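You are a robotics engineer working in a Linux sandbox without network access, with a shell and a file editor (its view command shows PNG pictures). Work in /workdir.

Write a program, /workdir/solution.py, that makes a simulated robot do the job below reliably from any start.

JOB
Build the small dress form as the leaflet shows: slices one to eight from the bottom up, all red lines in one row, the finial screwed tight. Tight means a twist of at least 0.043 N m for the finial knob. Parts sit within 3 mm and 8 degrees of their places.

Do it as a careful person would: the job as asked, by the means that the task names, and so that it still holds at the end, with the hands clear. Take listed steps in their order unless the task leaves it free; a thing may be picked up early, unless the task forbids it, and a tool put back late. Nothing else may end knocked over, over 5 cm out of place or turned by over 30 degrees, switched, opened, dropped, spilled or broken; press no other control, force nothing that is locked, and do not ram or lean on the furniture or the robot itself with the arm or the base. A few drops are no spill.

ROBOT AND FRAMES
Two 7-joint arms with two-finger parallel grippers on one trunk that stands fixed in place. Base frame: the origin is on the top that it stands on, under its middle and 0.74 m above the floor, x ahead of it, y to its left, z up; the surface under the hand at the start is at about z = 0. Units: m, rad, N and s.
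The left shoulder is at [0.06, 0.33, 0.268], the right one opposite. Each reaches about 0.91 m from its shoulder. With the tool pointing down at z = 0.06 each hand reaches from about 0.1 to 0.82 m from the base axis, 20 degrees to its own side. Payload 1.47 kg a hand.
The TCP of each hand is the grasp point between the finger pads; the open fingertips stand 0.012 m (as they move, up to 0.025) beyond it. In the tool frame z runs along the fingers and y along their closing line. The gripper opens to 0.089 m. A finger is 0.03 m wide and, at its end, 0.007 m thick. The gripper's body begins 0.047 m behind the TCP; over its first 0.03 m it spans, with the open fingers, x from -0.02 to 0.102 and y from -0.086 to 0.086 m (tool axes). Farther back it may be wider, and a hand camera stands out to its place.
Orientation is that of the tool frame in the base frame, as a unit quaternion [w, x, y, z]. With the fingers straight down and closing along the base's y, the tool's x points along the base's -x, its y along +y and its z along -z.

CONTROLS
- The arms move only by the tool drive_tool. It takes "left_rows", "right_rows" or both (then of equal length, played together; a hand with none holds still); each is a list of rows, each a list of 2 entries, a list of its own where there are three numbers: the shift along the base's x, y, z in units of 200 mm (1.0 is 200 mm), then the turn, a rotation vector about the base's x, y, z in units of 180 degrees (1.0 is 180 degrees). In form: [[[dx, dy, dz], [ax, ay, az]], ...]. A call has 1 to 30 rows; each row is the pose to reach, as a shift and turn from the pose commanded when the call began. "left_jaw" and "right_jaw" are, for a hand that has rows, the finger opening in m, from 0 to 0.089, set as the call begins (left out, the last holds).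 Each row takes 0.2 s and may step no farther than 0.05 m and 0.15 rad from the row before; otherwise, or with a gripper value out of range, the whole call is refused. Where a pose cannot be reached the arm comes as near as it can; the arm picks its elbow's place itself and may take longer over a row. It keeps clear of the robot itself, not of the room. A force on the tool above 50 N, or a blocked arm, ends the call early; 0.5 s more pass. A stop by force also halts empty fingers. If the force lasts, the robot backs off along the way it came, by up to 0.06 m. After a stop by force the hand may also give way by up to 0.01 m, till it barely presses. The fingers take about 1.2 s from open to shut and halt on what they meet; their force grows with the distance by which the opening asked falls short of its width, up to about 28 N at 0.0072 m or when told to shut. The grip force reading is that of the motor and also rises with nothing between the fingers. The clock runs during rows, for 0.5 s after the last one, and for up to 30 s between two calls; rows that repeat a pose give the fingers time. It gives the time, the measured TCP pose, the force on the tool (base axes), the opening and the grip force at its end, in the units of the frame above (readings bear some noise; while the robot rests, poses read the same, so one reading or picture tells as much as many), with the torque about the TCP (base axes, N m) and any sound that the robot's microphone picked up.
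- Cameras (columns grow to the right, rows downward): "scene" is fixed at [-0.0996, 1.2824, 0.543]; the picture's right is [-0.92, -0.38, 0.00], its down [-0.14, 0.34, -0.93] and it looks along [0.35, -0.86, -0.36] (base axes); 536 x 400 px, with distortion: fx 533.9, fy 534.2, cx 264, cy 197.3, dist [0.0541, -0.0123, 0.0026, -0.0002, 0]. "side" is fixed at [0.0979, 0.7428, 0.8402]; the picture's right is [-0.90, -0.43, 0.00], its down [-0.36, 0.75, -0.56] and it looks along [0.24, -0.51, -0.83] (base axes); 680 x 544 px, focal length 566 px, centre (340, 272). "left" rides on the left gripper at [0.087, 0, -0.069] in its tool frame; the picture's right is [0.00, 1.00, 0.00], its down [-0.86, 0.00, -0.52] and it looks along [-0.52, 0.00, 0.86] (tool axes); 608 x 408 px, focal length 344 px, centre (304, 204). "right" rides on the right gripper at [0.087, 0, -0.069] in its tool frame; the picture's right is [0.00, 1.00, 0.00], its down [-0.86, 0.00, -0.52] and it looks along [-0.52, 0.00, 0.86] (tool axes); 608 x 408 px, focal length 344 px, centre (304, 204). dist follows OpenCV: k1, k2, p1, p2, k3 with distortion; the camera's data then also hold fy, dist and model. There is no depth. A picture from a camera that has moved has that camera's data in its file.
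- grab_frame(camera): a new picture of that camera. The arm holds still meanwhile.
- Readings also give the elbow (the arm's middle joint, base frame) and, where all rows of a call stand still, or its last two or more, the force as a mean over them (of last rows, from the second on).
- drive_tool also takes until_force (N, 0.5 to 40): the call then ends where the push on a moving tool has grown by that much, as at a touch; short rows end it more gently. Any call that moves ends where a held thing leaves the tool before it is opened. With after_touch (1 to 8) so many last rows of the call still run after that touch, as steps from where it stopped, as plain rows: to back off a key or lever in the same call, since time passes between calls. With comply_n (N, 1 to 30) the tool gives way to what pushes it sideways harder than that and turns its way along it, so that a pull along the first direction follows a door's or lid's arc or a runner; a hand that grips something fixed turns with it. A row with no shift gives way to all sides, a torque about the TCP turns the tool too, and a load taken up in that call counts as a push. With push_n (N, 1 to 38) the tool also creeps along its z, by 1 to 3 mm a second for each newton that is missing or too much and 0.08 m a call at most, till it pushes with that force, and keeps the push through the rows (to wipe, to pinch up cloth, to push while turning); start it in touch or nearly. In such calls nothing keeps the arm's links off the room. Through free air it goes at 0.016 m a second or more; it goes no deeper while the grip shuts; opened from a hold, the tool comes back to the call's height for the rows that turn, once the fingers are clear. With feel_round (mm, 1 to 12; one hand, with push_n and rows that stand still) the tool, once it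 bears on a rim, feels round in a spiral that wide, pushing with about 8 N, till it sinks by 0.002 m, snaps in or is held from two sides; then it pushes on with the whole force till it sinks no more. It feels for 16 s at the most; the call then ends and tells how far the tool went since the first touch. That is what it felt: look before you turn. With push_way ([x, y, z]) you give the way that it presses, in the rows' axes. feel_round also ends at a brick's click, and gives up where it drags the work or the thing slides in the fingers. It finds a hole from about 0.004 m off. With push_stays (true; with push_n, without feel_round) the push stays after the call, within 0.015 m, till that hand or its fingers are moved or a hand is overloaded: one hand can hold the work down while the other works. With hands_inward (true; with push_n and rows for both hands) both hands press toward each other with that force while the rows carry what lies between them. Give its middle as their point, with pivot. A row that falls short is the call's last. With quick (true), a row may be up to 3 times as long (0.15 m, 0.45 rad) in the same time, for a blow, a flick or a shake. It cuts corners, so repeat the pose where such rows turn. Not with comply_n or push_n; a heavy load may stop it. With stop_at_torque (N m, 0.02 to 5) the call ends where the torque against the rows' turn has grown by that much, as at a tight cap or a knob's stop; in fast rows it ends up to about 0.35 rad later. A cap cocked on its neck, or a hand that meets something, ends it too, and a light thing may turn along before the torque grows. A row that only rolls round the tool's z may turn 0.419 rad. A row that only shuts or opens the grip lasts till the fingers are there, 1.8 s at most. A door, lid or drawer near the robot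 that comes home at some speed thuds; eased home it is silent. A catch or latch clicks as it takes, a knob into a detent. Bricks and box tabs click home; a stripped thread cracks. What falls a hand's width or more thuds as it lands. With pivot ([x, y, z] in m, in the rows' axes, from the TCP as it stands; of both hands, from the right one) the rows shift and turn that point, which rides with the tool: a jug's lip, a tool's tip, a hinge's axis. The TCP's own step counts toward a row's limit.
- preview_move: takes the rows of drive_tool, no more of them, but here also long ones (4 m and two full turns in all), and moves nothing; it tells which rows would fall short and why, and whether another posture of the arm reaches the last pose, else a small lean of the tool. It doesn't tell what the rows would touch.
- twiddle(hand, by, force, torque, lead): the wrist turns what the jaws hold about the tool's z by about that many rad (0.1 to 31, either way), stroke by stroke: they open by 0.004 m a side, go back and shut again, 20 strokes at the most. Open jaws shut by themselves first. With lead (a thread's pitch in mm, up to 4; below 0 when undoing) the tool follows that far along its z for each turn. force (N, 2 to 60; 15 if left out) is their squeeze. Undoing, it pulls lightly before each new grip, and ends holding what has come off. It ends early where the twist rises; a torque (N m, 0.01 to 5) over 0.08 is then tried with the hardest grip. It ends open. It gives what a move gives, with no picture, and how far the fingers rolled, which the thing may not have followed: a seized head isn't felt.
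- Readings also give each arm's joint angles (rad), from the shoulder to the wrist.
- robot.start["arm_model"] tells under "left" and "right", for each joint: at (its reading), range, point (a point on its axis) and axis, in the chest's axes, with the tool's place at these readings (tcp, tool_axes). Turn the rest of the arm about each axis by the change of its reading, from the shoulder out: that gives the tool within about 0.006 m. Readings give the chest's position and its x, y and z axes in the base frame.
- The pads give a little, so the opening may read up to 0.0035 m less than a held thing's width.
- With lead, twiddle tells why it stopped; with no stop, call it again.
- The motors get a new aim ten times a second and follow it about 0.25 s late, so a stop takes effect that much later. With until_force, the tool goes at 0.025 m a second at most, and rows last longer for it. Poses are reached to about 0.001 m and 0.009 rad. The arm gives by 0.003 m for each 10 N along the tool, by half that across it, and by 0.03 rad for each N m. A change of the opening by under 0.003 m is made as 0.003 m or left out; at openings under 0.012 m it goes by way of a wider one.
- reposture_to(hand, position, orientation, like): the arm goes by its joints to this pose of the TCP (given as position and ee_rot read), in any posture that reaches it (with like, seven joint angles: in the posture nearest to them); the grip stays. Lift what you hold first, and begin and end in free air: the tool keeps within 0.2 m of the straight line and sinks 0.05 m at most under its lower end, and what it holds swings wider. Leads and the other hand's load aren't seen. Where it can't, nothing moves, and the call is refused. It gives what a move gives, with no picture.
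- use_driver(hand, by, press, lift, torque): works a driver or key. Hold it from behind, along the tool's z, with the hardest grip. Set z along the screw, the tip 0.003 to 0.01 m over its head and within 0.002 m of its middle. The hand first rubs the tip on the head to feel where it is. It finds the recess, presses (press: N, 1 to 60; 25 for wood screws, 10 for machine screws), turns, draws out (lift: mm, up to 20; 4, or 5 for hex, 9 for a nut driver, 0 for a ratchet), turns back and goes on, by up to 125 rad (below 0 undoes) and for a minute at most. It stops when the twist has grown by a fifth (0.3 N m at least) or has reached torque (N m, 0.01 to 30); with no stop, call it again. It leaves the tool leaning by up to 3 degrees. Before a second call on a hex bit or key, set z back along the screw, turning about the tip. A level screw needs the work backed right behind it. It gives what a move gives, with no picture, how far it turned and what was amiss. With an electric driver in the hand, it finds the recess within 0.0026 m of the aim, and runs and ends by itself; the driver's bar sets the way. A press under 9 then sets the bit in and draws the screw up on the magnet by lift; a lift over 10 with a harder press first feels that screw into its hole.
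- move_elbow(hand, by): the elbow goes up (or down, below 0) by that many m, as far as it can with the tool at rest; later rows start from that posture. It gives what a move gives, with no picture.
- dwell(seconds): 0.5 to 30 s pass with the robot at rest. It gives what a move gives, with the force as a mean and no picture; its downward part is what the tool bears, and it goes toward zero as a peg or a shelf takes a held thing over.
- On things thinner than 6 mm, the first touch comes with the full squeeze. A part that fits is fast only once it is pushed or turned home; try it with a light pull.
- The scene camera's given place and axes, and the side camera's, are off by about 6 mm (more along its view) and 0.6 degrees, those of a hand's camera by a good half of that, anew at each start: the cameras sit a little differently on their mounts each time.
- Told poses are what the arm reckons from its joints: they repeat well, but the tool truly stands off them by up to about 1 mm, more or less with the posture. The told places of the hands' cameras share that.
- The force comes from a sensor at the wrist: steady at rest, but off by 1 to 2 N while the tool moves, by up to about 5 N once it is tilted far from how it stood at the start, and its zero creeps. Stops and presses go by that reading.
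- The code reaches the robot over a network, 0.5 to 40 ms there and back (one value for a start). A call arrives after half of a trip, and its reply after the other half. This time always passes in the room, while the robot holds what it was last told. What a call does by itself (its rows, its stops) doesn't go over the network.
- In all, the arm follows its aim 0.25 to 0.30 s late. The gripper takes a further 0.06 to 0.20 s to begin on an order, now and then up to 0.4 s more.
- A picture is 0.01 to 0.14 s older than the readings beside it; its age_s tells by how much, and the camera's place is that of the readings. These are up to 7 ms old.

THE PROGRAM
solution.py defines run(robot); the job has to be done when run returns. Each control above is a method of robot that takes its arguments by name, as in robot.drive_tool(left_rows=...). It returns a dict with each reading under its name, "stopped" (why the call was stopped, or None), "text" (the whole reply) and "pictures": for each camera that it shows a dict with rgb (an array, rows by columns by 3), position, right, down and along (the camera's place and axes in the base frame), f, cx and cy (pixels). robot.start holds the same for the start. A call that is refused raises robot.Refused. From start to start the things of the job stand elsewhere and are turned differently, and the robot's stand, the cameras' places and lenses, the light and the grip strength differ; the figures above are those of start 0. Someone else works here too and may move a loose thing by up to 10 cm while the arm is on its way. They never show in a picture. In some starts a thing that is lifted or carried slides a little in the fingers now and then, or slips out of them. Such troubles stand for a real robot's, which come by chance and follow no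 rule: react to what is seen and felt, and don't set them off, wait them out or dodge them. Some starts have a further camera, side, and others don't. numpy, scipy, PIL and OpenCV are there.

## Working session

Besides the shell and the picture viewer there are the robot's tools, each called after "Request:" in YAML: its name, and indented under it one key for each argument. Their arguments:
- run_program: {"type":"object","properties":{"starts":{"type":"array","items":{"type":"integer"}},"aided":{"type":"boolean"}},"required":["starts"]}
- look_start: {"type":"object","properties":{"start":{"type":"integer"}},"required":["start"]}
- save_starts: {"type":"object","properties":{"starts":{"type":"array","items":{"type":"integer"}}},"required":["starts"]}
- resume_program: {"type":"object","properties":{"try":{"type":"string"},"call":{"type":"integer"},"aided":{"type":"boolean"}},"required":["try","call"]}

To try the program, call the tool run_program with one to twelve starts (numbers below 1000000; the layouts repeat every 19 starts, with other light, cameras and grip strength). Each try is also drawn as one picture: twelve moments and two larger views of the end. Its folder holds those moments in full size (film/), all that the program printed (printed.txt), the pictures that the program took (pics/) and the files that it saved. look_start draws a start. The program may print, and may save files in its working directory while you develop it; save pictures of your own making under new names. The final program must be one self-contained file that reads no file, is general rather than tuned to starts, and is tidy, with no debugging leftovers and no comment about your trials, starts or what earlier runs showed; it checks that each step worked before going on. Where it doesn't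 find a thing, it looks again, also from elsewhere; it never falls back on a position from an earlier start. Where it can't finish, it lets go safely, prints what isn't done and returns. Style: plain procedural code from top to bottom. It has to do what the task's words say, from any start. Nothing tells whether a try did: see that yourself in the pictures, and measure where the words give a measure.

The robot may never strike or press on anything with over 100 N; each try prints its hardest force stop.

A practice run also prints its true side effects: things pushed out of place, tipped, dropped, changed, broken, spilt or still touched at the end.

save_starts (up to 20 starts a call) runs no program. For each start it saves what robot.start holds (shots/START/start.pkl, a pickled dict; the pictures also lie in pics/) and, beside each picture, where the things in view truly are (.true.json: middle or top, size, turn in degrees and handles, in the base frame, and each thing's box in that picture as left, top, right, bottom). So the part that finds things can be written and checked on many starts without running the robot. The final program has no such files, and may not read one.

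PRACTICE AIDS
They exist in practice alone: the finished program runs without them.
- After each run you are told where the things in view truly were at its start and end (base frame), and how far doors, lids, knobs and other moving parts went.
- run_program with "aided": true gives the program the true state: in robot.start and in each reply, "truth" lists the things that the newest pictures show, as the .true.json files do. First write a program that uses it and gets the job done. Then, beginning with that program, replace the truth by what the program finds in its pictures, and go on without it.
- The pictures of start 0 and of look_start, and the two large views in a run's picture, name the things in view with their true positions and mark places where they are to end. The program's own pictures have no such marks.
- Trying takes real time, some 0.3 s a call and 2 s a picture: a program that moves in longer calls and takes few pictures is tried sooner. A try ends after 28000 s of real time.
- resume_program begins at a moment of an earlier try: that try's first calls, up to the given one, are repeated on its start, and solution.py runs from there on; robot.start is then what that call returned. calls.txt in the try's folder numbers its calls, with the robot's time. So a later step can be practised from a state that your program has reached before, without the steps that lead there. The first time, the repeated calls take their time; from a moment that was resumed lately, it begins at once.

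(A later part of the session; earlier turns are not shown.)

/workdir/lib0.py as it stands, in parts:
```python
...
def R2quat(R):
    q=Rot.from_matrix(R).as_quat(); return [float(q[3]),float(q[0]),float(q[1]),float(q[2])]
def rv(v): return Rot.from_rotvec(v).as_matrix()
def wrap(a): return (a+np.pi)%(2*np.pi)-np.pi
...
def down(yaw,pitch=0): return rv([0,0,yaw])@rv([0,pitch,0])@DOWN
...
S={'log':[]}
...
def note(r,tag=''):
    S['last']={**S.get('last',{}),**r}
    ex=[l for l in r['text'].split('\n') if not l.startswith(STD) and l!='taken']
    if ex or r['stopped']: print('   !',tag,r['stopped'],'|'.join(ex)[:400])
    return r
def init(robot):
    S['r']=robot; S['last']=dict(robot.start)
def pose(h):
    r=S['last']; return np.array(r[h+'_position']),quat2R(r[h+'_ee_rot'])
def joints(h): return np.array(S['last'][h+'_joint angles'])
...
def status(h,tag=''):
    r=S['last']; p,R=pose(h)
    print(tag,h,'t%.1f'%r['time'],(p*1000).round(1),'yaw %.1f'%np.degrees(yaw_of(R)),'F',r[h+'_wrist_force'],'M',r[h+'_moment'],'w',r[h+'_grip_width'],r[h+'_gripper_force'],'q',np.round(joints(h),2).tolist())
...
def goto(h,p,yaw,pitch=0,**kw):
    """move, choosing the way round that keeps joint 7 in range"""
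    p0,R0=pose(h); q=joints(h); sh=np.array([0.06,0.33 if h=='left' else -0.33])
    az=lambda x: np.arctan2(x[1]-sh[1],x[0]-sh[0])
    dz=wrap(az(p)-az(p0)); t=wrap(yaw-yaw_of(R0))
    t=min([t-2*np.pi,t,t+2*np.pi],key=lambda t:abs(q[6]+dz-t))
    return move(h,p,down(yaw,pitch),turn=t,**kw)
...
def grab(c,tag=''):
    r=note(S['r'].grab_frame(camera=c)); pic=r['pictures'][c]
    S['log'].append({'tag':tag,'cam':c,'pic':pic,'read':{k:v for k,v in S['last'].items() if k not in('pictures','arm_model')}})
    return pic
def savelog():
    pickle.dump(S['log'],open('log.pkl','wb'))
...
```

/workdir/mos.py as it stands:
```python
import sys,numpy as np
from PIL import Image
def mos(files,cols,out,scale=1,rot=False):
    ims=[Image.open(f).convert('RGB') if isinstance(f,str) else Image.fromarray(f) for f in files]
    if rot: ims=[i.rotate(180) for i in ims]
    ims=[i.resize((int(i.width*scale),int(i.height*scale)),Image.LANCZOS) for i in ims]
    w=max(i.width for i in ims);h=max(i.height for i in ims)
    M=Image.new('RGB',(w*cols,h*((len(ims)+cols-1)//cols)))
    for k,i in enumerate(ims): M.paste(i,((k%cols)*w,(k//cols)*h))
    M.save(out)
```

Request:
run_program:
  starts: [1]
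  aided: true

```text
start 1: the program ran to its end; ended at 101 s after 126 calls; force stops 0; side effects: none; picture: runs/003_start1/film.png
truly, at the start (base frame, m): dress form foot middle [0.283, -0.095, 0.015], turned -95.0 degrees; turned stem middle [0.262, -0.252, 0.024], turned -98.0 degrees; oval plate middle [0.272, 0.073, 0.016], turned -90.0 degrees; thigh slice middle [0.349, -0.263, 0.019], turned -94.0 degrees; hip slice middle [0.445, 0.197, 0.019], turned -97.0 degrees; high hip slice middle [0.419, -0.379, 0.019], turned 68.0 degrees; waist slice middle [0.356, 0.073, 0.019], turned -93.0 degrees; midriff slice middle [0.328, -0.386, 0.019], turned -92.0 degrees; bust slice middle [0.136, 0.175, 0.013], turned 75.0 degrees; chest slice middle [0.428, -0.274, 0.019], turned -96.0 degrees; shoulder slice middle [0.335, 0.17, 0.019], turned 158.0 degrees; neck block middle [0.414, 0.09, 0.018], turned 126.0 degrees; finial knob middle [0.276, -0.351, 0.017], turned 174.0 degrees; stem tray middle [0.339, -0.325, 0.005], turned -98.0 degrees; dress form leaflet middle [0.616, -0.065, 0.133], turned -89.0 degrees; slice tray middle [0.357, 0.135, 0.005], turned -90.0 degrees
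truly, at the end (base frame, m): dress form foot middle [0.283, -0.095, 0.015], turned -95.0 degrees; turned stem middle [0.283, -0.095, 0.036], turned -95.0 degrees; oval plate middle [0.272, 0.073, 0.016], turned -90.0 degrees; thigh slice middle [0.284, -0.096, 0.067], turned -95.0 degrees; hip slice middle [0.284, -0.096, 0.085], turned -95.0 degrees; high hip slice middle [0.419, -0.379, 0.019], turned 68.0 degrees; waist slice middle [0.356, 0.073, 0.019], turned -93.0 degrees; midriff slice middle [0.328, -0.386, 0.019], turned -92.0 degrees; bust slice middle [0.136, 0.175, 0.013], turned 75.0 degrees; chest slice middle [0.428, -0.274, 0.019], turned -96.0 degrees; shoulder slice middle [0.335, 0.17, 0.019], turned 158.0 degrees; neck block middle [0.414, 0.09, 0.018], turned 126.0 degrees; finial knob middle [0.276, -0.351, 0.017], turned 174.0 degrees; stem tray middle [0.339, -0.325, 0.005], turned -98.0 degrees; yellow t-shirt middle [0.341, 0.457, 0.032], its own corners (two of the hem, then the upper outer ends) [[0.337, 0.536, 0.001], [0.345, 0.464, 0.001], [0.243, 0.408, 0.001], [0.418, 0.512, 0.001]], the middle of its top edge [0.318, 0.373, 0.005], 20% lying open; slice tray middle [0.357, 0.135, 0.005], turned -90.0 degrees
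4.7 103.3] yaw 84.8 F [0.1, -0.6, 1.2] M [0.03, 0.0, -0.01] w 0.0554 26.9 q [0.88, 0.21, 0.22, 2.17, -0.06, 0.77, -0.53]
   step bottom 79.4 left t87.1 [283.9 -94.9 103.1] yaw 84.8 F [0.3, -0.6, 2.1] M [0.01, 0.01, 0.0] w 0.0554 27.3 q [0.88, 0.21, 0.22, 2.17, -0.06, 0.77, -0.53]
   step bottom 79.3 left t87.8 [283.3 -95.1 103. ] yaw 84.9 F [0.4, -0.2, 4.3] M [0.09, 0.0, -0.01] w 0.0554 27.4 q [0.88, 0.21, 0.22, 2.17, -0.06, 0.77, -0.53]
   step bottom 79.3 left t88.6 [283.8 -95.6 103. ] yaw 84.9 F [0.2, 0.7, 6.1] M [0.07, 0.0, -0.01] w 0.0554 27.5 q [0.88, 0.22, 0.22, 2.17, -0.06, 0.77, -0.53]
   step bottom 79.2 left t89.4 [283.8 -95.8 102.9] yaw 84.9 F [0.0, 0.5, 7.6] M [0.05, -0.05, -0.01] w 0.0554 26.7 q [0.88, 0.22, 0.22, 2.17, -0.06, 0.76, -0.53]
   step bottom 79.1 left t90.2 [283.7 -95.9 102.8] yaw 84.9 F [0.5, -0.2, 6.3] M [0.03, -0.02, -0.01] w 0.0554 27.0 q [0.88, 0.22, 0.22, 2.17, -0.06, 0.76, -0.53]
   step bottom 77.9 left t90.9 [283.8 -96.8 101.6] yaw 84.9 F [0.3, -0.1, 7.1] M [-0.04, -0.01, 0.01] w 0.0554 27.1 q [0.88, 0.22, 0.22, 2.17, -0.06, 0.76, -0.53]
   step bottom 77.7 left t91.7 [284.1 -96.9 101.4] yaw 84.9 F [0.2, -0.2, 8.5] M [-0.03, -0.03, 0.0] w 0.0554 27.4 q [0.88, 0.22, 0.22, 2.17, -0.06, 0.75, -0.53]
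   step bottom 77.6 left t92.5 [284.5 -97.2 101.3] yaw 84.9 F [0.2, -0.2, 9.9] M [0.02, -0.05, 0.0] w 0.0554 26.8 q [0.94, 0.22, 0.15, 2.17, -0.04, 0.75, -0.55]
   step bottom 71.6 left t93.3 [283.6 -96.   95.3] yaw 84.9 F [-0.1, 0.0, 3.2] M [0.03, -0.02, 0.0] w 0.0554 27.4 q [0.94, 0.23, 0.15, 2.17, -0.04, 0.75, -0.55]
   step bottom 71.5 left t94.0 [283.7 -95.8  95.2] yaw 84.7 F [-0.2, -0.4, 5.0] M [0.03, -0.01, 0.0] w 0.0554 27.7 q [0.94, 0.23, 0.15, 2.17, -0.04, 0.74, -0.55]
   step bottom 71.4 left t94.8 [284.  -96.3  95.1] yaw 84.9 F [-0.5, 1.0, 6.9] M [0.06, 0.04, 0.0] w 0.0554 27.6 q [0.94, 0.23, 0.15, 2.17, -0.04, 0.74, -0.55]
{'name': 'hip slice', 'centre': [0.285, -0.096, 0.085], 'size': [0.084, 0.056, 0.026], 'yaw': -95.0, 'tilt': 1, 'foot_top_z': [0.071, 0.098]}
open left t96.9 [283.8 -96.1  95.3] yaw 84.9 F [0.1, -0.1, 0.0] M [0.02, 0.0, 0.0] w 0.0722 0.1 q [0.94, 0.23, 0.15, 2.17, -0.04, 0.75, -0.54]
off left [-0.001   0.0018 -0.004 ]
{'name': 'hip slice', 'centre': [0.284, -0.096, 0.085], 'size': [0.084, 0.056, 0.026], 'yaw': -95.0, 'tilt': 0, 'foot_top_z': [0.072, 0.098]} {'name': 'dress form foot', 'centre': [0.283, -0.095, 0.015], 'size': [0.11, 0.11, 0.03], 'yaw': -95.0, 'tilt': 0, 'foot_top_z': [0.0, 0.03]}
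```

```bash
cd /workdir; cut -c1-260 runs/003_start1/printed.txt | sed 's/ q \[.*//' | grep -v "step bottom" | head -60;  grep "step bottom" runs/003_start1/printed.txt | head -16| sed 's/ q \[.*//'; ls runs/003_start1
```

```text
===== turned stem right -1.5707963267948966
above right t5.6 [ 261.8 -252.2  159.8] yaw 172.0 F [0.3, -0.2, -0.2] M [0.02, 0.04, 0.0] w 0.0441 0.1
down right t7.8 [ 262.  -251.1   32.7] yaw 172.4 F [0.1, -0.2, -0.4] M [0.02, 0.01, 0.0] w 0.0441 0.1
grip right t9.1 [ 261.9 -251.2   32.5] yaw 172.4 F [-0.2, 0.1, -0.2] M [-0.02, -0.02, 0.01] w 0.0277 28.6
up right t10.3 [ 262.4 -252.1  160.1] yaw 171.9 F [0.3, 0.1, 0.1] M [-0.01, 0.03, -0.01] w 0.0277 27.5
ready right t13.3 [282.8 -94.8  59.6] yaw 175.0 F [-0.1, 0.0, -0.4] M [0.0, -0.01, 0.0] w 0.0277 27.7
{'name': 'turned stem', 'centre': [0.283, -0.095, 0.037], 'size': [0.028, 0.028, 0.036], 'yaw': -95.0, 'tilt': 0, 'foot_top_z': [0.019, 0.055]}
open right t25.4 [283.  -95.1  45.7] yaw 175.0 F [0.2, -0.4, 0.2] M [0.06, 0.03, 0.01] w 0.0445 0.1
   !  None right hand out of reach, approached as far as the arm can: row 2 (row 2: the arm would meet the other arm; short by 0.025 m and 0.0 rad)
off right [ 0.0004  0.0003 -0.0245]
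   !  None right hand out of reach, approached as far as the arm can: row 1 (row 1: the arm would meet the other arm; short by 0.042 m and 0.0 rad)
off right [-0.0168  0.3051 -0.1491]
{'name': 'turned stem', 'centre': [0.283, -0.095, 0.036], 'size': [0.028, 0.028, 0.036], 'yaw': -95.0, 'tilt': 0, 'foot_top_z': [0.018, 0.054]} {'name': 'dress form foot', 'centre': [0.283, -0.095, 0.015], 'size': [0.11, 0.11, 0.03], 'yaw': -95.0, 'tilt': 0, '
===== oval plate left 3.141592653589793
   !  None left hand out of reach, approached as far as the arm can: row 1 (row 1: the arm would meet the other arm; short by 0.007 m and 0.14 rad)
off left [ 0.0572 -0.067   0.0791]
   !  None left hand out of reach, approached as far as the arm can: row 1 (row 1: the arm would meet the other arm; short by 0.02 m and 0.14 rad)
off left [ 0.1145 -0.1339  0.1581]
above left t29.3 [386.5 -60.9 318.1] yaw -0.1 F [-0.1, -0.2, 0.2] M [0.02, -0.01, 0.0] w 0.0679 0.0
   !  None left hand out of reach, approached as far as the arm can: row 1 (row 1: the arm would meet the other arm; short by 0.025 m and 0.14 rad)
off left [ 0.1145 -0.1339  0.2381]
   !  None left hand out of reach, approached as far as the arm can: row 1 (row 1: the arm would meet the other arm; short by 0.02 m and 0.087 rad)
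off left [ 0.1145 -0.1339  0.2878]
down left t30.9 [386.5 -60.9 318.1] yaw -0.1 F [-0.1, -0.1, 0.0] M [0.01, -0.02, -0.01] w 0.0679 0.1
grip left t32.6 [386.5 -60.9 318. ] yaw -0.1 F [0.0, -0.1, 0.1] M [0.02, 0.0, 0.0] w 0.0 22.4
   !  None left hand out of reach, approached as far as the arm can: row 1 (row 1: the arm would meet the other arm; short by 0.02 m and 0.14 rad)
off left [ 0.1145 -0.1339  0.158 ]
up left t33.4 [386.5 -60.9 318. ] yaw -0.1 F [0.0, -0.3, 0.2] M [0.04, -0.01, -0.01] w 0.0 22.4
   !  None left hand out of reach, approached as far as the arm can: row 1 (row 1: the arm would meet the other arm; short by 0.006 m and 0.14 rad)
off left [0.0518 0.0171 0.102 ]
   !  None left hand out of reach, approached as far as the arm can: row 1 (row 1: the arm would meet the other arm; short by 0.021 m and 0.14 rad)
off left [0.1035 0.0341 0.204 ]
   !  None left hand out of reach, approached as far as the arm can: row 6 (row 6: the arm would meet the other arm; short by 0.01 m and 0.122 rad)
off left [ 0.055   0.018  -0.0266]
   !  None left hand out of reach, approached as far as the arm can: row 1 (row 1: the arm would meet the other arm; short by 0.011 m and 0.14 rad)
off left [ 0.0551  0.018  -0.0268]
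ready left t37.6 [338.1 -77.  342.2] yaw 39.4 F [0.1, -0.1, 0.3] M [0.02, 0.0, 0.0] w 0.0 22.2
{'name': 'oval plate', 'centre': [0.272, 0.073, 0.016], 'size': [0.08, 0.052, 0.02], 'yaw': -90.0, 'tilt': 0, 'foot_top_z': [0.006, 0.026]}
open left t50.2 [338.  -76.8 336.9] yaw 39.4 F [-0.1, -0.1, 0.1] M [0.02, -0.02, -0.01] w 0.0679 0.0
{'name': 'oval plate', 'centre': [0.272, 0.073, 0.016], 'size': [0.08, 0.052, 0.02], 'yaw': -90.0, 'tilt': 0, 'foot_top_z': [0.006, 0.026]} {'name': 'dress form foot', 'centre': [0.283, -0.095, 0.015], 'size': [0.11, 0.11, 0.03], 'yaw': -95.0, 'tilt': 0, 'foot
===== thigh slice right 0
above right t57.0 [ 349.1 -263.6  160. ] yaw -93.9 F [0.1, -0.3, -0.1] M [0.03, 0.01, 0.0] w 0.0725 0.1
down right t59.2 [ 348.9 -263.1   29.1] yaw -94.1 F [0.1, -0.1, 0.1] M [0.01, 0.02, 0.0] w 0.0725 0.1
grip right t61.3 [ 349.2 -263.1   29.4] yaw -94.1 F [0.1, -0.1, 0.3] M [0.0, 0.03, 0.0] w 0.0558 27.2
up right t62.5 [ 348.4 -262.9  160.2] yaw -94.1 F [0.6, -0.3, -0.4] M [0.05, 0.09, -0.01] w 0.0558 27.4
off right [0.0028 0.0018 0.0056]
off right [0.0017 0.0014 0.0007]
ready right t66.4 [284.7 -93.6  53.1] yaw -95.2 F [2.6, 1.6, 12.5] M [0.03, 0.07, 0.0] w 0.0558 27.3
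{'name': 'thigh slice', 'centre': [0.286, -0.094, 0.067], 'size': [0.084, 0.056, 0.026], 'yaw': -90.0, 'tilt': 1, 'foot_top_z': [0.053, 0.081]}
open right t69.5 [284.9 -93.9  53.5] yaw -95.2 F [0.4, -0.4, 0.0] M [0.06, 0.06, 0.0] w 0.0718 0.2
off right [-0.0046 -0.0035 -0.0078]
{'name': 'thigh slice', 'centre': [0.286, -0.094, 0.067], 'size': [0.084, 0.056, 0.026], 'yaw': -90.0, 'tilt': 0, 'foot_top_z': [0.054, 0.08]} {'name': 'dress form foot', 'centre': [0.283, -0.095, 0.015], 'size': [0.11, 0.11, 0.03], 'yaw': -95.0, 'tilt': 0, 'f
===== hip slice left 3.141592653589793
above left t74.6 [445.2 196.8 160.1] yaw 83.0 F [0.0, 0.1, -0.2] M [-0.02, -0.02, 0.0] w 0.0722 0.1
down left t76.9 [445.5 196.9  29.6] yaw 83.0 F [0.2, -0.2, 0.4] M [0.02, 0.01, 0.0] w 0.0722 0.3
grip left t78.8 [445.4 196.9  29.7] yaw 83.0 F [0.0, -0.3, 0.7] M [0.04, 0.0, 0.0] w 0.0554 26.9
up left t80.0 [444.5 196.7 159.8] yaw 82.9 F [0.2, -0.4, 0.0] M [0.05, 0.02, 0.0] w 0.0554 27.1
ready left t83.9 [283.6 -94.8 106.4] yaw 85.1 F [-0.1, -0.2, 0.0] M [0.02, -0.03, -0.01] w 0.0554 26.9
{'name': 'hip slice', 'centre': [0.285, -0.096, 0.085], 'size': [0.084, 0.056, 0.026], 'yaw': -95.0, 'tilt': 1, 'foot_top_z': [0.071, 0.098]}
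open left t96.9 [283.8 -96.1  95.3] yaw 84.9 F [0.1, -0.1, 0.0] M [0.02, 0.0, 0.0] w 0.0722 0.1
   step bottom 32.0 right t14.1 [283.3 -95.9  58.5] yaw 175.0 F [0.1, -0.2, -0.2] M [0.04, 0.01, 0.0] w 0.0277 28.1
   step bottom 31.1 right t14.9 [283.2 -95.7  57.6] yaw 175.0 F [0.3, -0.3, -0.4] M [0.04, 0.04, 0.0] w 0.0277 27.7
   step bottom 29.8 right t15.6 [283.2 -95.6  56.3] yaw 175.0 F [0.2, 0.1, -0.4] M [-0.02, 0.02, 0.0] w 0.0277 27.9
   step bottom 28.8 right t16.4 [283.1 -95.7  55.3] yaw 175.0 F [0.3, 0.3, 0.0] M [-0.02, 0.03, 0.0] w 0.0277 27.7
   step bottom 28.0 right t17.2 [283.2 -95.4  54.5] yaw 175.0 F [0.4, 0.8, 0.2] M [0.03, 0.02, -0.01] w 0.0277 27.7
   step bottom 26.8 right t17.9 [283.2 -95.3  53.3] yaw 175.0 F [0.1, 0.2, -0.1] M [0.02, -0.01, 0.0] w 0.0277 27.7
   step bottom 25.7 right t18.7 [283.2 -95.3  52.2] yaw 175.0 F [0.5, 0.1, 0.1] M [0.02, 0.05, 0.01] w 0.0277 27.8
   step bottom 25.6 right t19.5 [283.1 -95.3  52.1] yaw 175.0 F [0.2, 0.1, 0.0] M [0.02, 0.02, 0.0] w 0.0277 27.6
   step bottom 24.6 right t20.3 [283.  -95.3  51.1] yaw 175.0 F [0.1, 0.1, 0.1] M [0.0, 0.01, 0.01] w 0.0277 27.8
   step bottom 23.5 right t21.1 [282.8 -95.2  50. ] yaw 175.0 F [0.3, -0.2, 0.0] M [0.04, 0.04, 0.0] w 0.0277 27.9
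   step bottom 22.4 right t21.8 [283.  -95.2  48.9] yaw 175.0 F [0.1, -0.5, -0.3] M [0.08, 0.02, 0.0] w 0.0277 27.6
   step bottom 21.4 right t22.6 [282.9 -95.1  47.9] yaw 175.1 F [0.3, -0.2, 0.0] M [0.04, 0.02, 0.0] w 0.0277 27.6
   step bottom 20.2 right t23.4 [283.  -95.4  46.7] yaw 175.0 F [0.2, -0.1, 0.4] M [0.04, -0.01, 0.0] w 0.0277 27.5
   step bottom 19.2 right t24.1 [283.  -95.1  45.7] yaw 175.0 F [0.4, -0.2, 0.0] M [0.05, 0.03, 0.0] w 0.0277 27.6
   step bottom 28.9 left t38.4 [337.9 -76.7 340.9] yaw 39.4 F [0.2, -0.1, 0.1] M [0.02, 0.02, 0.0] w 0.0 22.5
   step bottom 28.0 left t39.1 [338.2 -76.4 340. ] yaw 39.4 F [0.2, -0.2, 0.0] M [0.04, 0.02, -0.01] w 0.0 21.9
calls.txt
film
film.png
log.pkl
pics
printed.txt
solution.py
```

```bash
cd /workdir; python3 -c "
from mos import *
mos(['shots/%d/pics/000_scene.png'%i for i in (2,4,9,16,1,8,7,14,3,5,11,12)],4,'v/a.png',0.92)
"
```

```text
(no output)
```

View /workdir/v/a.png

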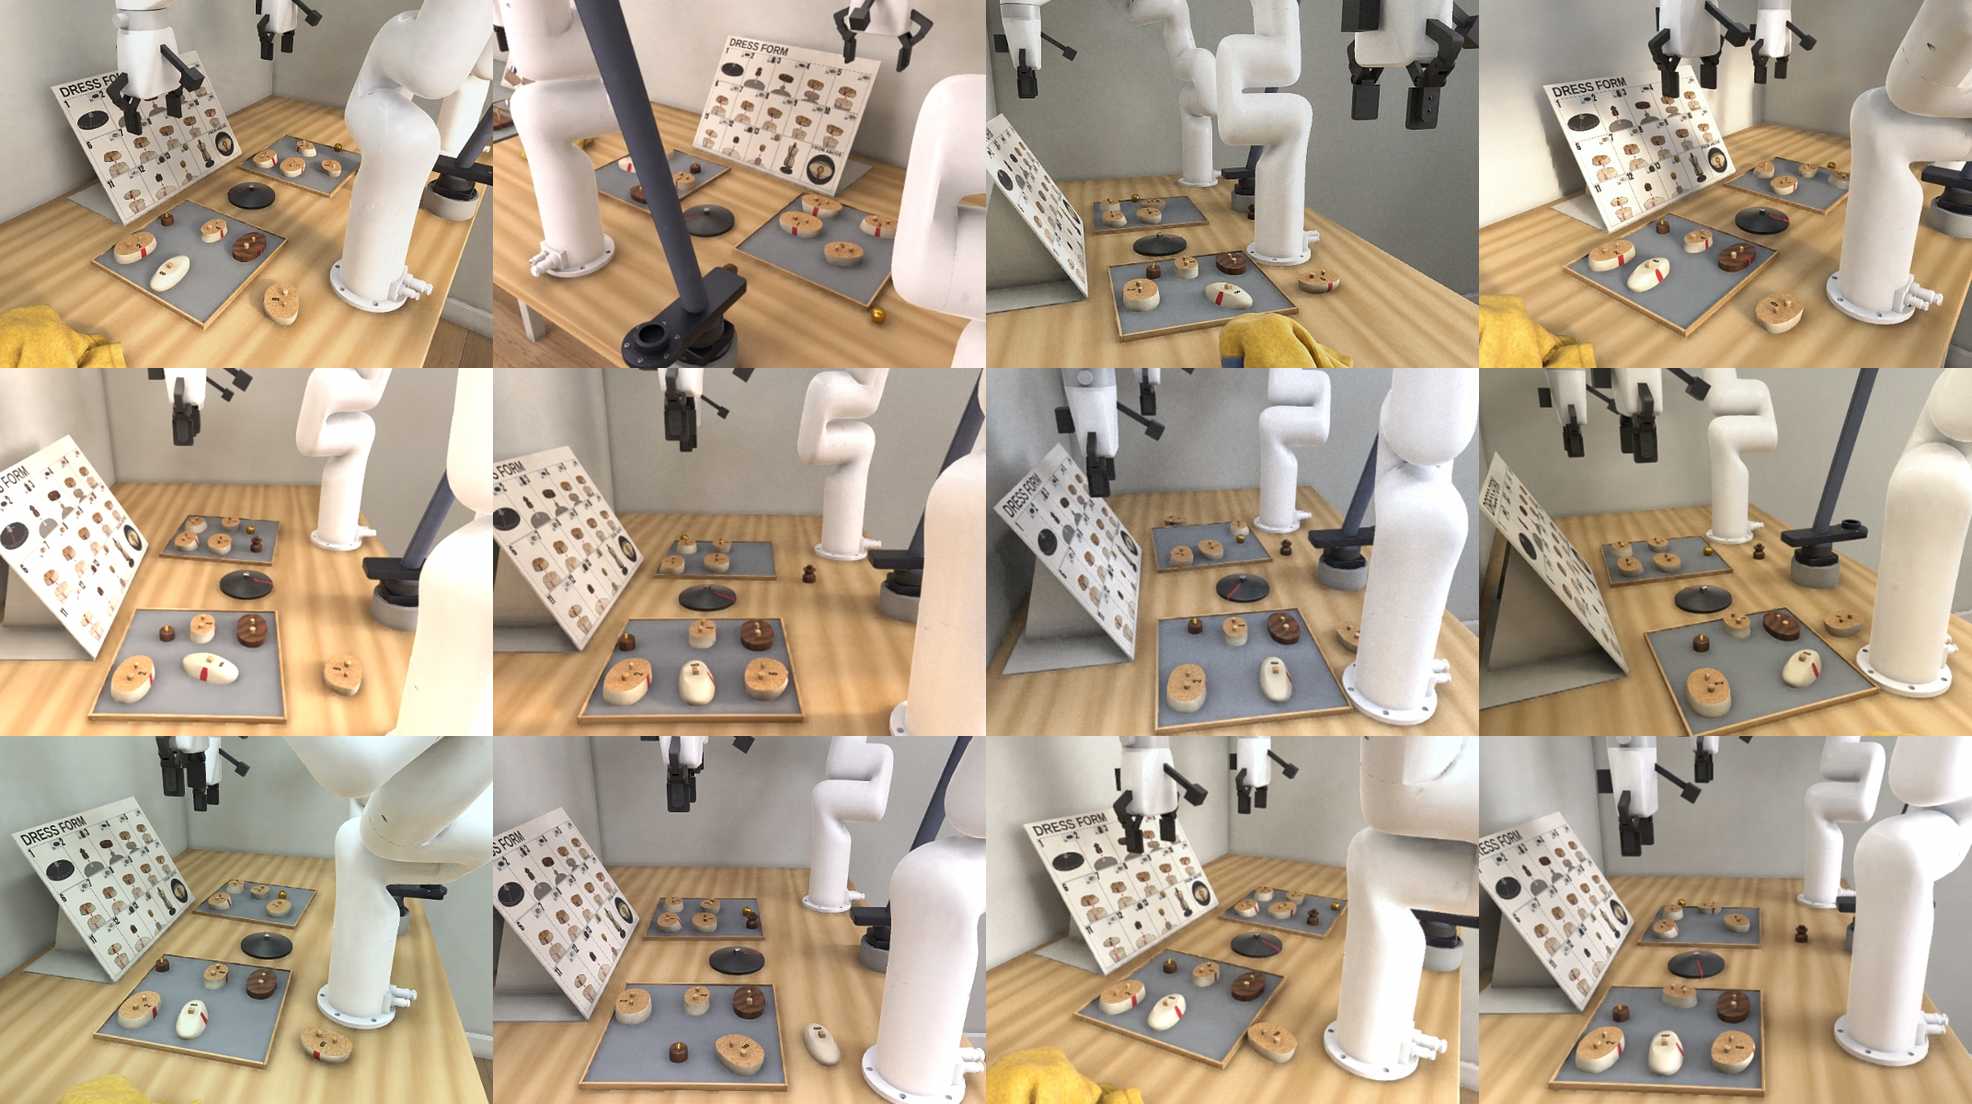

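```bash
cd /workdir; cat > rect.py <<'E'
import numpy as np,cv2,pickle
def proj(pic,P):
    d=np.asarray(P)-pic['position']; z=d@pic['along']; x=d@pic['right']/z; y=d@pic['down']/z
    if 'dist' in pic:
        k1,k2,p1,p2,k3=pic['dist']; r=x*x+y*y; g=1+k1*r+k2*r*r+k3*r**3
        x,y=x*g+2*p1*x*y+p2*(r+2*x*x), y*g+p1*(r+2*y*y)+2*p2*x*y
    return np.stack([pic['cx']+pic['f']*x,pic['cy']+pic.get('fy',pic['f'])*y],-1),z
def top(pic,x0,x1,y0,y1,res,z=0):
    X,Y=np.meshgrid(np.arange(x1,x0,-res),np.arange(y1,y0,-res),indexing='ij')
    uv,d=proj(pic,np.stack([X,Y,np.full_like(X,z)],-1)); uv[d<0]=-1
    return cv2.remap(pic['rgb'],uv[...,0].astype('f4'),uv[...,1].astype('f4'),cv2.INTER_LINEAR)
E
python3 -c "
from rect import *
from mos import *
L=[]
for s,c in ((9,'scene'),(4,'side'),(1,'scene'),(4,'scene')):
    st=pickle.load(open(f'shots/{s}/start.pkl','rb'))
    im=top(st['pictures'][c],-0.3,0.9,-0.9,1.1,0.0025).copy()
    for x in np.arange(-0.2,0.9,0.1): cv2.line(im,(0,int((0.9-x)/0.0025)),(800,int((0.9-x)/0.0025)),(0,255,0) if abs(x)>0.01 else (255,0,0),1)
    for y in np.arange(-0.8,1.1,0.1): cv2.line(im,(int((1.1-y)/0.0025),0),(int((1.1-y)/0.0025),480),(0,255,0) if abs(y)>0.01 else (255,0,0),1)
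    L.append(im)
mos(L,2,'v/a.png')
"
```

```text
(no output)
```

View /workdir/v/a.png

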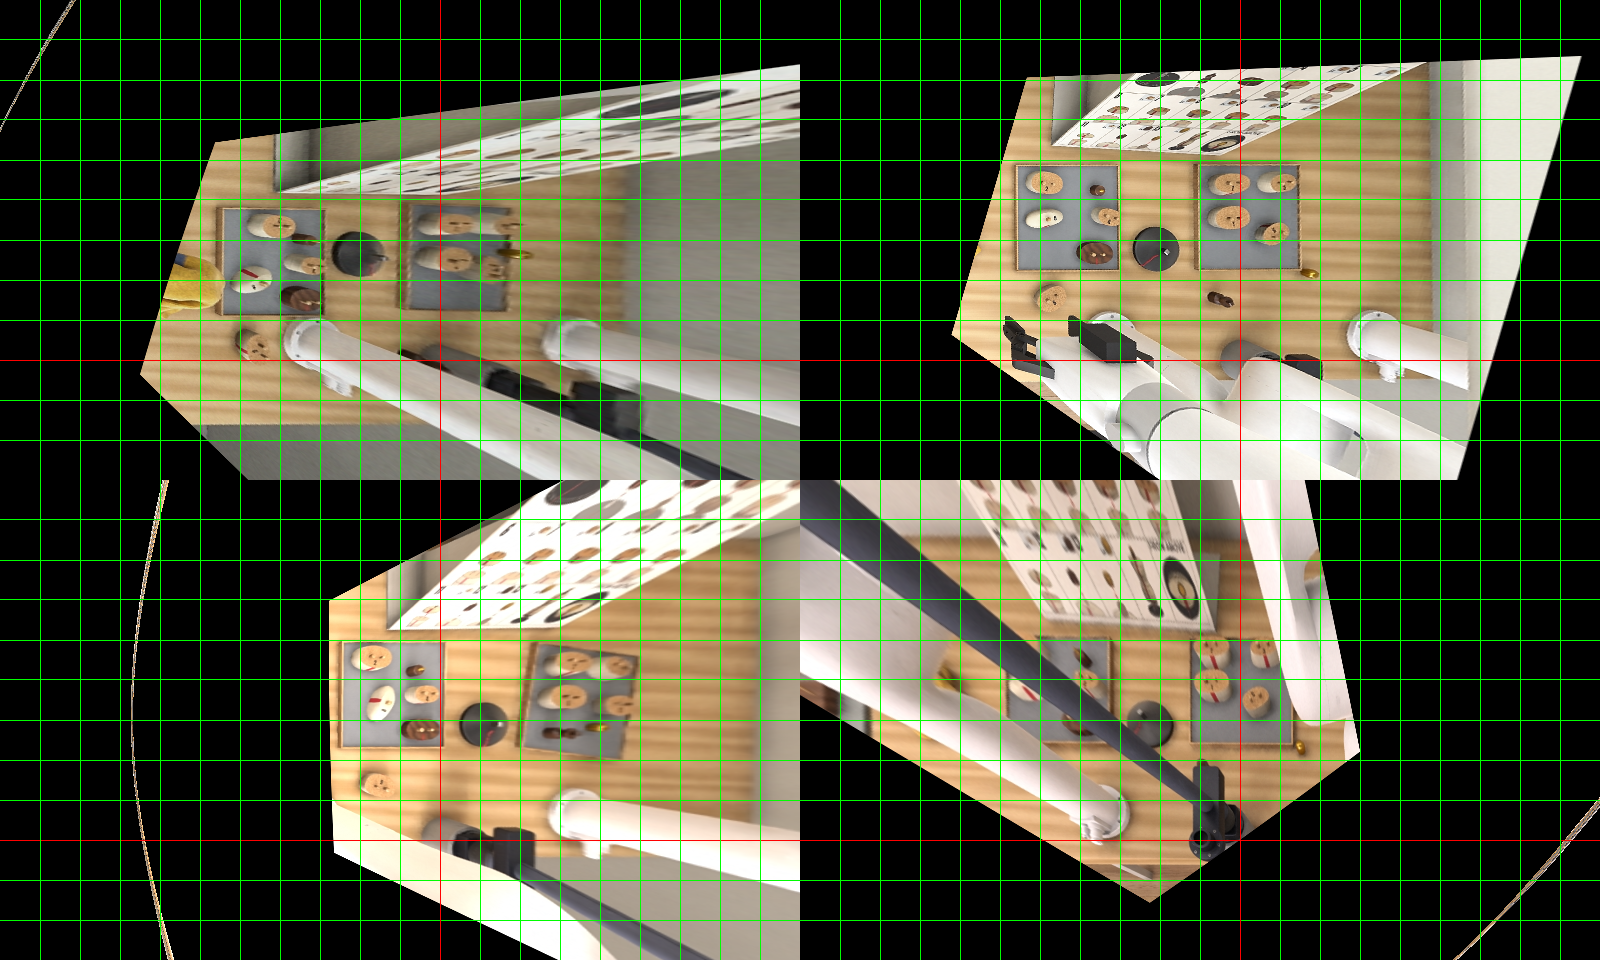

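```bash
cd /workdir; cat >> lib0.py <<'E'
def preview(h,poses):
    p0,R0=pose(h)
    rows=[[[float(x) for x in (np.array(p)-p0)/0.2],[float(x) for x in Rot.from_matrix(R@R0.T).as_rotvec()/np.pi]] for p,R in poses]
    try: return S['r'].preview_move(**{h+'_rows':rows})
    except S['r'].Refused as e: return {'text':'REFUSED '+str(e)}
def repost(h,p,R,like=None):
    a={} if like is None else {'like':[float(x) for x in like]}
    try: return note(S['r'].reposture_to(hand=h,position=[float(x) for x in p],orientation=R2quat(R),**a))
    except S['r'].Refused as e: print('REFUSED',e); return None
E
cat > ex3.py <<'E'
def run(robot):
    init(robot)
    h='left'
    goto('right',[0.36,-0.33,0.3],1.5); status('right')
    goto(h,[0.33,0.50,0.2],2.0); status(h)
    t0=time.time()
    r=preview(h,[([0.095,0.442,0.2],down(2.0)),([0.095,0.442,0.025],down(2.0))]); print({k:v for k,v in r.items()})
    for p in ([0.095,0.442,0.025],[0.079,0.458,0.025],[0.146,0.455,0.025],[0.172,0.373,0.03],[0.059,0.212,0.025]):
      for yaw in range(0,360,45):
        r=preview(h,[(p,down(np.radians(yaw)))]); print(p,yaw,r['text'][:400].replace('\n',' | '))
    print(time.time()-t0)
E
cat lib0.py ex3.py > solution.py
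```

```text
(no output)
```

Request:
run_program:
  starts: [6]

```text
start 6: the program ran to its end; ended at 16 s after 45 calls; force stops 0; side effects: none; picture: runs/004_start6/film.png
truly, at the start (base frame, m): dress form foot middle [0.227, 0.156, 0.015], turned 47.0 degrees; turned stem middle [0.221, -0.003, 0.024], turned -90.0 degrees; oval plate middle [0.222, 0.323, 0.016], turned -90.0 degrees; thigh slice middle [0.309, -0.003, 0.019], turned -86.0 degrees; hip slice middle [0.395, 0.447, 0.019], turned -97.0 degrees; high hip slice middle [0.392, -0.142, 0.019], turned 31.0 degrees; waist slice middle [0.305, 0.311, 0.019], turned 124.0 degrees; midriff slice middle [0.287, -0.147, 0.019], turned 63.0 degrees; bust slice middle [0.095, 0.442, 0.013], turned 151.0 degrees; chest slice middle [0.392, -0.021, 0.019], turned -76.0 degrees; shoulder slice middle [0.306, 0.447, 0.019], turned -82.0 degrees; neck block middle [0.415, 0.353, 0.018], turned 163.0 degrees; finial knob middle [0.416, -0.219, 0.011], turned 180.0 degrees; slice tray middle [0.307, 0.385, 0.005], turned -90.0 degrees; stem tray middle [0.307, -0.065, 0.005], turned -90.0 degrees; dress form leaflet middle [0.571, 0.134, 0.133], turned -87.0 degrees
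truly, at the end (base frame, m): dress form foot middle [0.227, 0.156, 0.015], turned 47.0 degrees; turned stem middle [0.221, -0.003, 0.024], turned -90.0 degrees; oval plate middle [0.222, 0.323, 0.016], turned -90.0 degrees; thigh slice middle [0.309, -0.003, 0.019], turned -86.0 degrees; hip slice middle [0.395, 0.447, 0.019], turned -97.0 degrees; high hip slice middle [0.392, -0.142, 0.019], turned 31.0 degrees; waist slice middle [0.305, 0.311, 0.019], turned 124.0 degrees; midriff slice middle [0.287, -0.147, 0.019], turned 63.0 degrees; bust slice middle [0.095, 0.442, 0.013], turned 151.0 degrees; chest slice middle [0.392, -0.021, 0.019], turned -76.0 degrees; shoulder slice middle [0.306, 0.447, 0.019], turned -82.0 degrees; neck block middle [0.415, 0.353, 0.018], turned 163.0 degrees; finial knob middle [0.416, -0.219, 0.011], turned 180.0 degrees; slice tray middle [0.307, 0.385, 0.005], turned -90.0 degrees; yellow t-shirt middle [0.291, 0.707, 0.032], its own corners (two of the hem, then the upper outer ends) [[0.287, 0.786, 0.001], [0.295, 0.714, 0.001], [0.193, 0.658, 0.001], [0.368, 0.762, 0.001]], the middle of its top edge [0.268, 0.623, 0.005], 20% lying open; stem tray middle [0.307, -0.065, 0.005], turned -90.0 degrees
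eaches the last pose from here; it does with the tool turned by [0.192, 0.192, 0.0] rad about the base axes)
[0.172, 0.373, 0.03] 270 left hand would fall short: row 1 (row 1: joint 2, 4 at its end (1 is at the shoulder); short by 0.056 m and 0.541 rad; no clear posture reaches the last pose from here)
[0.172, 0.373, 0.03] 315 left hand would fall short: row 1 (row 1: joint 2, 4 at its end (1 is at the shoulder); short by 0.055 m and 0.559 rad; no clear posture reaches the last pose from here)
[0.059, 0.212, 0.025] 0 left hand would fall short: row 1 (row 1: joint 2, 4 at its end (1 is at the shoulder); short by 0.208 m and 0.942 rad; no clear posture reaches the last pose from here)
[0.059, 0.212, 0.025] 45 left hand would fall short: row 1 (row 1: the arm would meet the robot's body; short by 0.227 m and 0.646 rad; no clear posture reaches the last pose from here; it does with the tool turned by [0.262, 0.0, 0.0] rad about the base axes)
[0.059, 0.212, 0.025] 90 left hand would fall short: row 1 (row 1: the arm would meet the robot's body; short by 0.239 m and 0.244 rad; no clear posture reaches the last pose from here; it does with the tool turned by [0.192, 0.192, 0.0] rad about the base axes)
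[0.059, 0.212, 0.025] 135 left hand would fall short: row 1 (row 1: the arm would meet the robot's body; short by 0.231 m and 0.192 rad; no clear posture reaches the last pose from here; it does with the tool turned by [0.192, -0.192, 0.0] rad about the base axes)
[0.059, 0.212, 0.025] 180 left hand would fall short: row 1 (row 1: joint 2, 4 at its end (1 is at the shoulder); short by 0.21 m and 0.541 rad; no clear posture reaches the last pose from here)
[0.059, 0.212, 0.025] 225 left hand would fall short: row 1 (row 1: joint 2, 4 at its end (1 is at the shoulder); short by 0.209 m and 0.925 rad; no clear posture reaches the last pose from here; it does with the tool turned by [0.262, 0.0, 0.0] rad about the base axes)
[0.059, 0.212, 0.025] 270 left hand would fall short: row 1 (row 1: joint 2, 4 at its end (1 is at the shoulder); short by 0.209 m and 1.292 rad; no clear posture reaches the last pose from here; it does with the tool turned by [0.524, 0.0, 0.0] rad about the base axes)
[0.059, 0.212, 0.025] 315 left hand would fall short: row 1 (row 1: the arm would meet the robot's body; short by 0.242 m and 1.553 rad; no clear posture reaches the last pose from here; it does with the tool turned by [0.262, 0.0, 0.0] rad about the base axes)
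17.676617860794067
```

```bash
cd /workdir; sed 's/left hand would fall short: row 1 (row 1: //; s/no clear posture reaches the last pose from here/NOCLEAR/; s/(1 is at the shoulder)//; s/ rad about the base axes//' runs/004_start6/printed.txt | cut -c1-330 | head -36; cat runs/004_start6/calls.txt | head -8
```

```text
 right t8.3 [ 360.1 -329.9  300.3] yaw 85.9 F [0.1, 0.1, -0.2] M [0.0, 0.03, 0.0] w 0.0888 0.0 q [-0.39, -0.65, 0.29, 2.38, 0.18, 1.4, 1.45]
   !  None left hand out of reach, approached as far as the arm can: row 9 (row 9: joint 2, 7 at its end ; short by 0.008 m and 0.157 rad)
off left [ 0.0238 -0.0436  0.0125]
 left t15.6 [329.8 500.1 199.6] yaw 115.0 F [0.0, 0.0, 0.1] M [0.01, 0.0, 0.01] w 0.0888 0.0 q [1.04, -1.56, -1.0, 2.46, -1.1, 1.91, -0.69]
{'stopped': None, 'text': "left hand would fall short: row 1, 2 (row 1: the arm would meet the robot's body; short by 0.012 m and 0.0 rad; NOCLEAR; it does with the tool turned by [-0.244, 0.087, 0.0])", 'left hand would fall short': "row 1, 2 (row 1: the arm would meet the robot's body; short by 0.012 m and 0.0 rad; no clear po
[0.095, 0.442, 0.025] 0 the arm would meet the robot's body; short by 0.103 m and 0.698 rad; NOCLEAR)
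[0.095, 0.442, 0.025] 45 the arm would meet the robot's body; short by 0.099 m and 0.419 rad; NOCLEAR; it does with the tool turned by [-0.524, 0.0, 0.0])
[0.095, 0.442, 0.025] 90 joint 2, 4 at its end ; short by 0.076 m and 0.105 rad; NOCLEAR)
[0.095, 0.442, 0.025] 135 joint 2, 4 at its end ; short by 0.076 m and 0.087 rad; NOCLEAR; it does with the tool turned by [-0.367, -0.367, 0.0])
[0.095, 0.442, 0.025] 180 joint 2, 4 at its end ; short by 0.076 m and 0.279 rad; NOCLEAR)
[0.095, 0.442, 0.025] 225 joint 2, 4 at its end ; short by 0.078 m and 0.489 rad; NOCLEAR; it does with the tool turned by [0.0, -0.262, 0.0])
[0.095, 0.442, 0.025] 270 joint 2, 4 at its end ; short by 0.077 m and 0.698 rad; NOCLEAR; it does with the tool turned by [-0.192, -0.192, 0.0])
[0.095, 0.442, 0.025] 315 joint 2, 7 at its end ; short by 0.091 m and 0.838 rad; NOCLEAR; it does with the tool turned by [-0.367, -0.367, 0.0])
[0.079, 0.458, 0.025] 0 joint 2, 4 at its end ; short by 0.074 m and 0.471 rad; NOCLEAR; it does with the tool turned by [-0.524, 0.0, 0.0])
[0.079, 0.458, 0.025] 45 the arm would meet the robot's body; short by 0.104 m and 0.419 rad; NOCLEAR; it does with the tool turned by [-0.192, -0.192, 0.0])
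[0.079, 0.458, 0.025] 90 joint 2, 4 at its end ; short by 0.075 m and 0.105 rad; NOCLEAR; it does with the tool turned by [-0.524, 0.0, 0.0])
[0.079, 0.458, 0.025] 135 joint 2, 4 at its end ; short by 0.076 m and 0.087 rad; NOCLEAR; it does with the tool turned by [0.0, -0.262, 0.0])
[0.079, 0.458, 0.025] 180 joint 2, 4 at its end ; short by 0.076 m and 0.279 rad; NOCLEAR; it does with the tool turned by [-0.367, -0.367, 0.0])
[0.079, 0.458, 0.025] 225 joint 2, 4 at its end ; short by 0.076 m and 0.454 rad; another posture of the arm reaches the last pose)
[0.079, 0.458, 0.025] 270 joint 2, 4 at its end ; short by 0.075 m and 0.663 rad; another posture of the arm reaches the last pose)
[0.079, 0.458, 0.025] 315 joint 2, 7 at its end ; short by 0.099 m and 0.89 rad; NOCLEAR; it does with the tool turned by [-0.192, 0.192, 0.0])
[0.146, 0.455, 0.025] 0 the arm would meet the robot's body; short by 0.035 m and 0.279 rad; another posture of the arm reaches the last pose)
[0.146, 0.455, 0.025] 45 the arm would meet the robot's body; short by 0.05 m and 0.244 rad; NOCLEAR; it does with the tool turned by [-0.262, 0.0, 0.0])
[0.146, 0.455, 0.025] 90 the arm would meet the robot's body; short by 0.038 m and 0.07 rad; NOCLEAR; it does with the tool turned by [-0.262, 0.0, 0.0])
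[0.146, 0.455, 0.025] 135 the arm would meet the robot's body; short by 0.038 m and 0.052 rad; NOCLEAR; it does with the tool turned by [-0.192, -0.192, 0.0])
[0.146, 0.455, 0.025] 180 joint 4 at its end ; short by 0.038 m and 0.157 rad; another posture of the arm reaches the last pose)
[0.146, 0.455, 0.025] 225 the arm would meet the robot's body; short by 0.038 m and 0.279 rad; another posture of the arm reaches the last pose)
[0.146, 0.455, 0.025] 270 the arm would meet the robot's body; short by 0.037 m and 0.384 rad; another posture of the arm reaches the last pose)
[0.146, 0.455, 0.025] 315 joint 2, 7 at its end ; short by 0.067 m and 0.716 rad; NOCLEAR; it does with the tool turned by [-0.192, 0.192, 0.0])
[0.172, 0.373, 0.03] 0 the arm would meet the robot's body; short by 0.082 m and 0.628 rad; NOCLEAR; it does with the tool turned by [-0.524, 0.0, 0.0])
[0.172, 0.373, 0.03] 45 joint 2, 4 at its end ; short by 0.056 m and 0.262 rad; NOCLEAR; it does with the tool turned by [0.0, 0.524, 0.0])
[0.172, 0.373, 0.03] 90 joint 2, 4 at its end ; short by 0.057 m and 0.087 rad; NOCLEAR)
[0.172, 0.373, 0.03] 135 joint 2, 4 at its end ; short by 0.057 m and 0.07 rad; NOCLEAR)
[0.172, 0.373, 0.03] 180 joint 2, 4 at its end ; short by 0.057 m and 0.227 rad; NOCLEAR; it does with the tool turned by [-0.262, 0.0, 0.0])
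[0.172, 0.373, 0.03] 225 joint 2, 4 at its end ; short by 0.056 m and 0.401 rad; NOCLEAR; it does with the tool turned by [0.192, 0.192, 0.0])
[0.172, 0.373, 0.03] 270 joint 2, 4 at its end ; short by 0.056 m and 0.541 rad; NOCLEAR)
1 4.2 s drive_tool
2 8.3 s drive_tool
3 10.7 s drive_tool
4 15.6 s drive_tool
5 15.7 s preview_move
6 15.7 s preview_move
7 15.7 s preview_move
8 15.7 s preview_move
```

```bash
cd /workdir; cat > kin0.py <<'E'
def skew(v):
    return np.array([[0,-v[2],v[1]],[v[2],0,-v[0]],[-v[1],v[0],0.]])
def make_arm(start,h):
    m=start['arm_model'][h]; c=np.array(start['chest position'])
    ax=np.array(m['axis']); ax/=np.linalg.norm(ax,axis=1)[:,None]
    return {'at':np.array(m['at']),'range':np.array(m['range']),'axis':ax,'point':np.array(m['point'])+c,'tcp':np.array(m['tcp'])+c,'R':Rot.from_matrix(np.array(m['tool_axes']).T).as_matrix(),'K':[skew(a) for a in ax]}
def links(arm,Q):
    R=np.tile(np.eye(3),(len(Q),1,1)); t=np.zeros((len(Q),3)); Rs=[R]; ts=[t]
    for K,p,d in zip(arm['K'],arm['point'],(Q-arm['at']).T):
        T=np.eye(3)+np.sin(d)[:,None,None]*K+(1-np.cos(d))[:,None,None]*(K@K)
        t=t+(R@(p-T@p)[...,None])[...,0]; R=R@T; Rs.append(R); ts.append(t)
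    return np.stack(Rs,1),np.stack(ts,1)
def tool(arm,Q):
    R,t=links(arm,np.atleast_2d(Q)); return R[:,7]@arm['tcp']+t[:,7],R[:,7]@arm['R']
def ik(arm,P,RR,Q,n=30):
    Q=np.array(Q,float)
    for _ in range(n):
        R,t=links(arm,Q); p=R[:,7]@arm['tcp']+t[:,7]
        e=np.hstack([P-p,0.2*Rot.from_matrix(RR@(R[:,7]@arm['R']).transpose(0,2,1)).as_rotvec()])
        A=(R[:,:7]@arm['axis'][...,None])[...,0]; O=(R[:,:7]@arm['point'][...,None])[...,0]+t[:,:7]
        J=np.concatenate([np.cross(A,p[:,None]-O),0.2*A],2); J[:,2]=0
        d=(J@np.linalg.solve(J.transpose(0,2,1)@J+1e-5*np.eye(6),e[...,None]))[...,0]
        Q+=d/np.maximum(1,np.abs(d).max(1)/0.4)[:,None]
    Q[:,::2]=wrap(Q[:,::2])
    ok=(np.linalg.norm(e,axis=1)<1e-3)&np.all((Q>arm['range'][:,0]+0.03)&(Q<arm['range'][:,1]-0.03),1)
    return Q,ok
def seed(arm,P,q3=0.):
    P=np.atleast_2d(P); az=np.arctan2(*(P-arm['point'][0]).T[1::-1])*arm['axis'][0][2]
    Q=np.tile([0,-0.3,q3,2.2,0,1.0,0],(len(P),1)); Q[:,0]=az-q3
    return Q
def natural(h,p,R,q3=0.):
    arm=S['arm'][h]; Q,ok=ik(arm,np.array([p],float),np.array([R]),seed(arm,p,q3)); return Q[0],ok[0]
def jump(h,p,R,q3=0.):
    q,ok=natural(h,p,R,q3)
    t0=time.time(); t1=S['last']['time']; q0=joints(h)
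    r=repost(h,p,R,q)
    print('jump',h,ok,'like',q.round(2).tolist(),'got-like',np.abs(joints(h)-q).max().round(3),'dq',np.abs(q-q0).max().round(2),'T',round(S['last']['time']-t1,2),'real',round(time.time()-t0,2),'err',((pose(h)[0]-p)*1000).round(1),'fk',((tool(S['arm'][h],joints(h))[0][0]-pose(h)[0])*1000).round(1))
    return r
E
cat > ex4.py <<'E'
def run(robot):
    init(robot); S['arm']={h:make_arm(robot.start,h) for h in('left','right')}
    def shot(h): grab(h); grab('scene'); grab('side')
    try:
        jump('right',[0.36,-0.30,0.3],down(np.pi/2)); shot('right')
        jump('right',[0.36,-0.36,0.3],down(-np.pi/2)); shot('right')
        jump('right',[0.38,-0.33,0.3],down(np.pi)); grab('right')
        jump('left',[0.33,0.50,0.25],down(2.0)); shot('left')
        jump('left',[0.28,0.21,0.30],down(-2.5)); shot('left')
        jump('left',[0.20,0.05,0.25],down(np.pi)); shot('left')
        jump('left',[0.16,0.10,0.20],down(np.pi/2)); shot('left')
        jump('left',[0.161,0.482,0.12],rv(np.array([-0.83,0.55,0])*0.35)@down(np.radians(-59-180+360))); shot('left')
        jump('left',[0.40,0.45,0.25],down(np.pi)); 
    finally: savelog()
E
cat lib0.py kin0.py ex4.py > solution.py
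```

```text
(no output)
```

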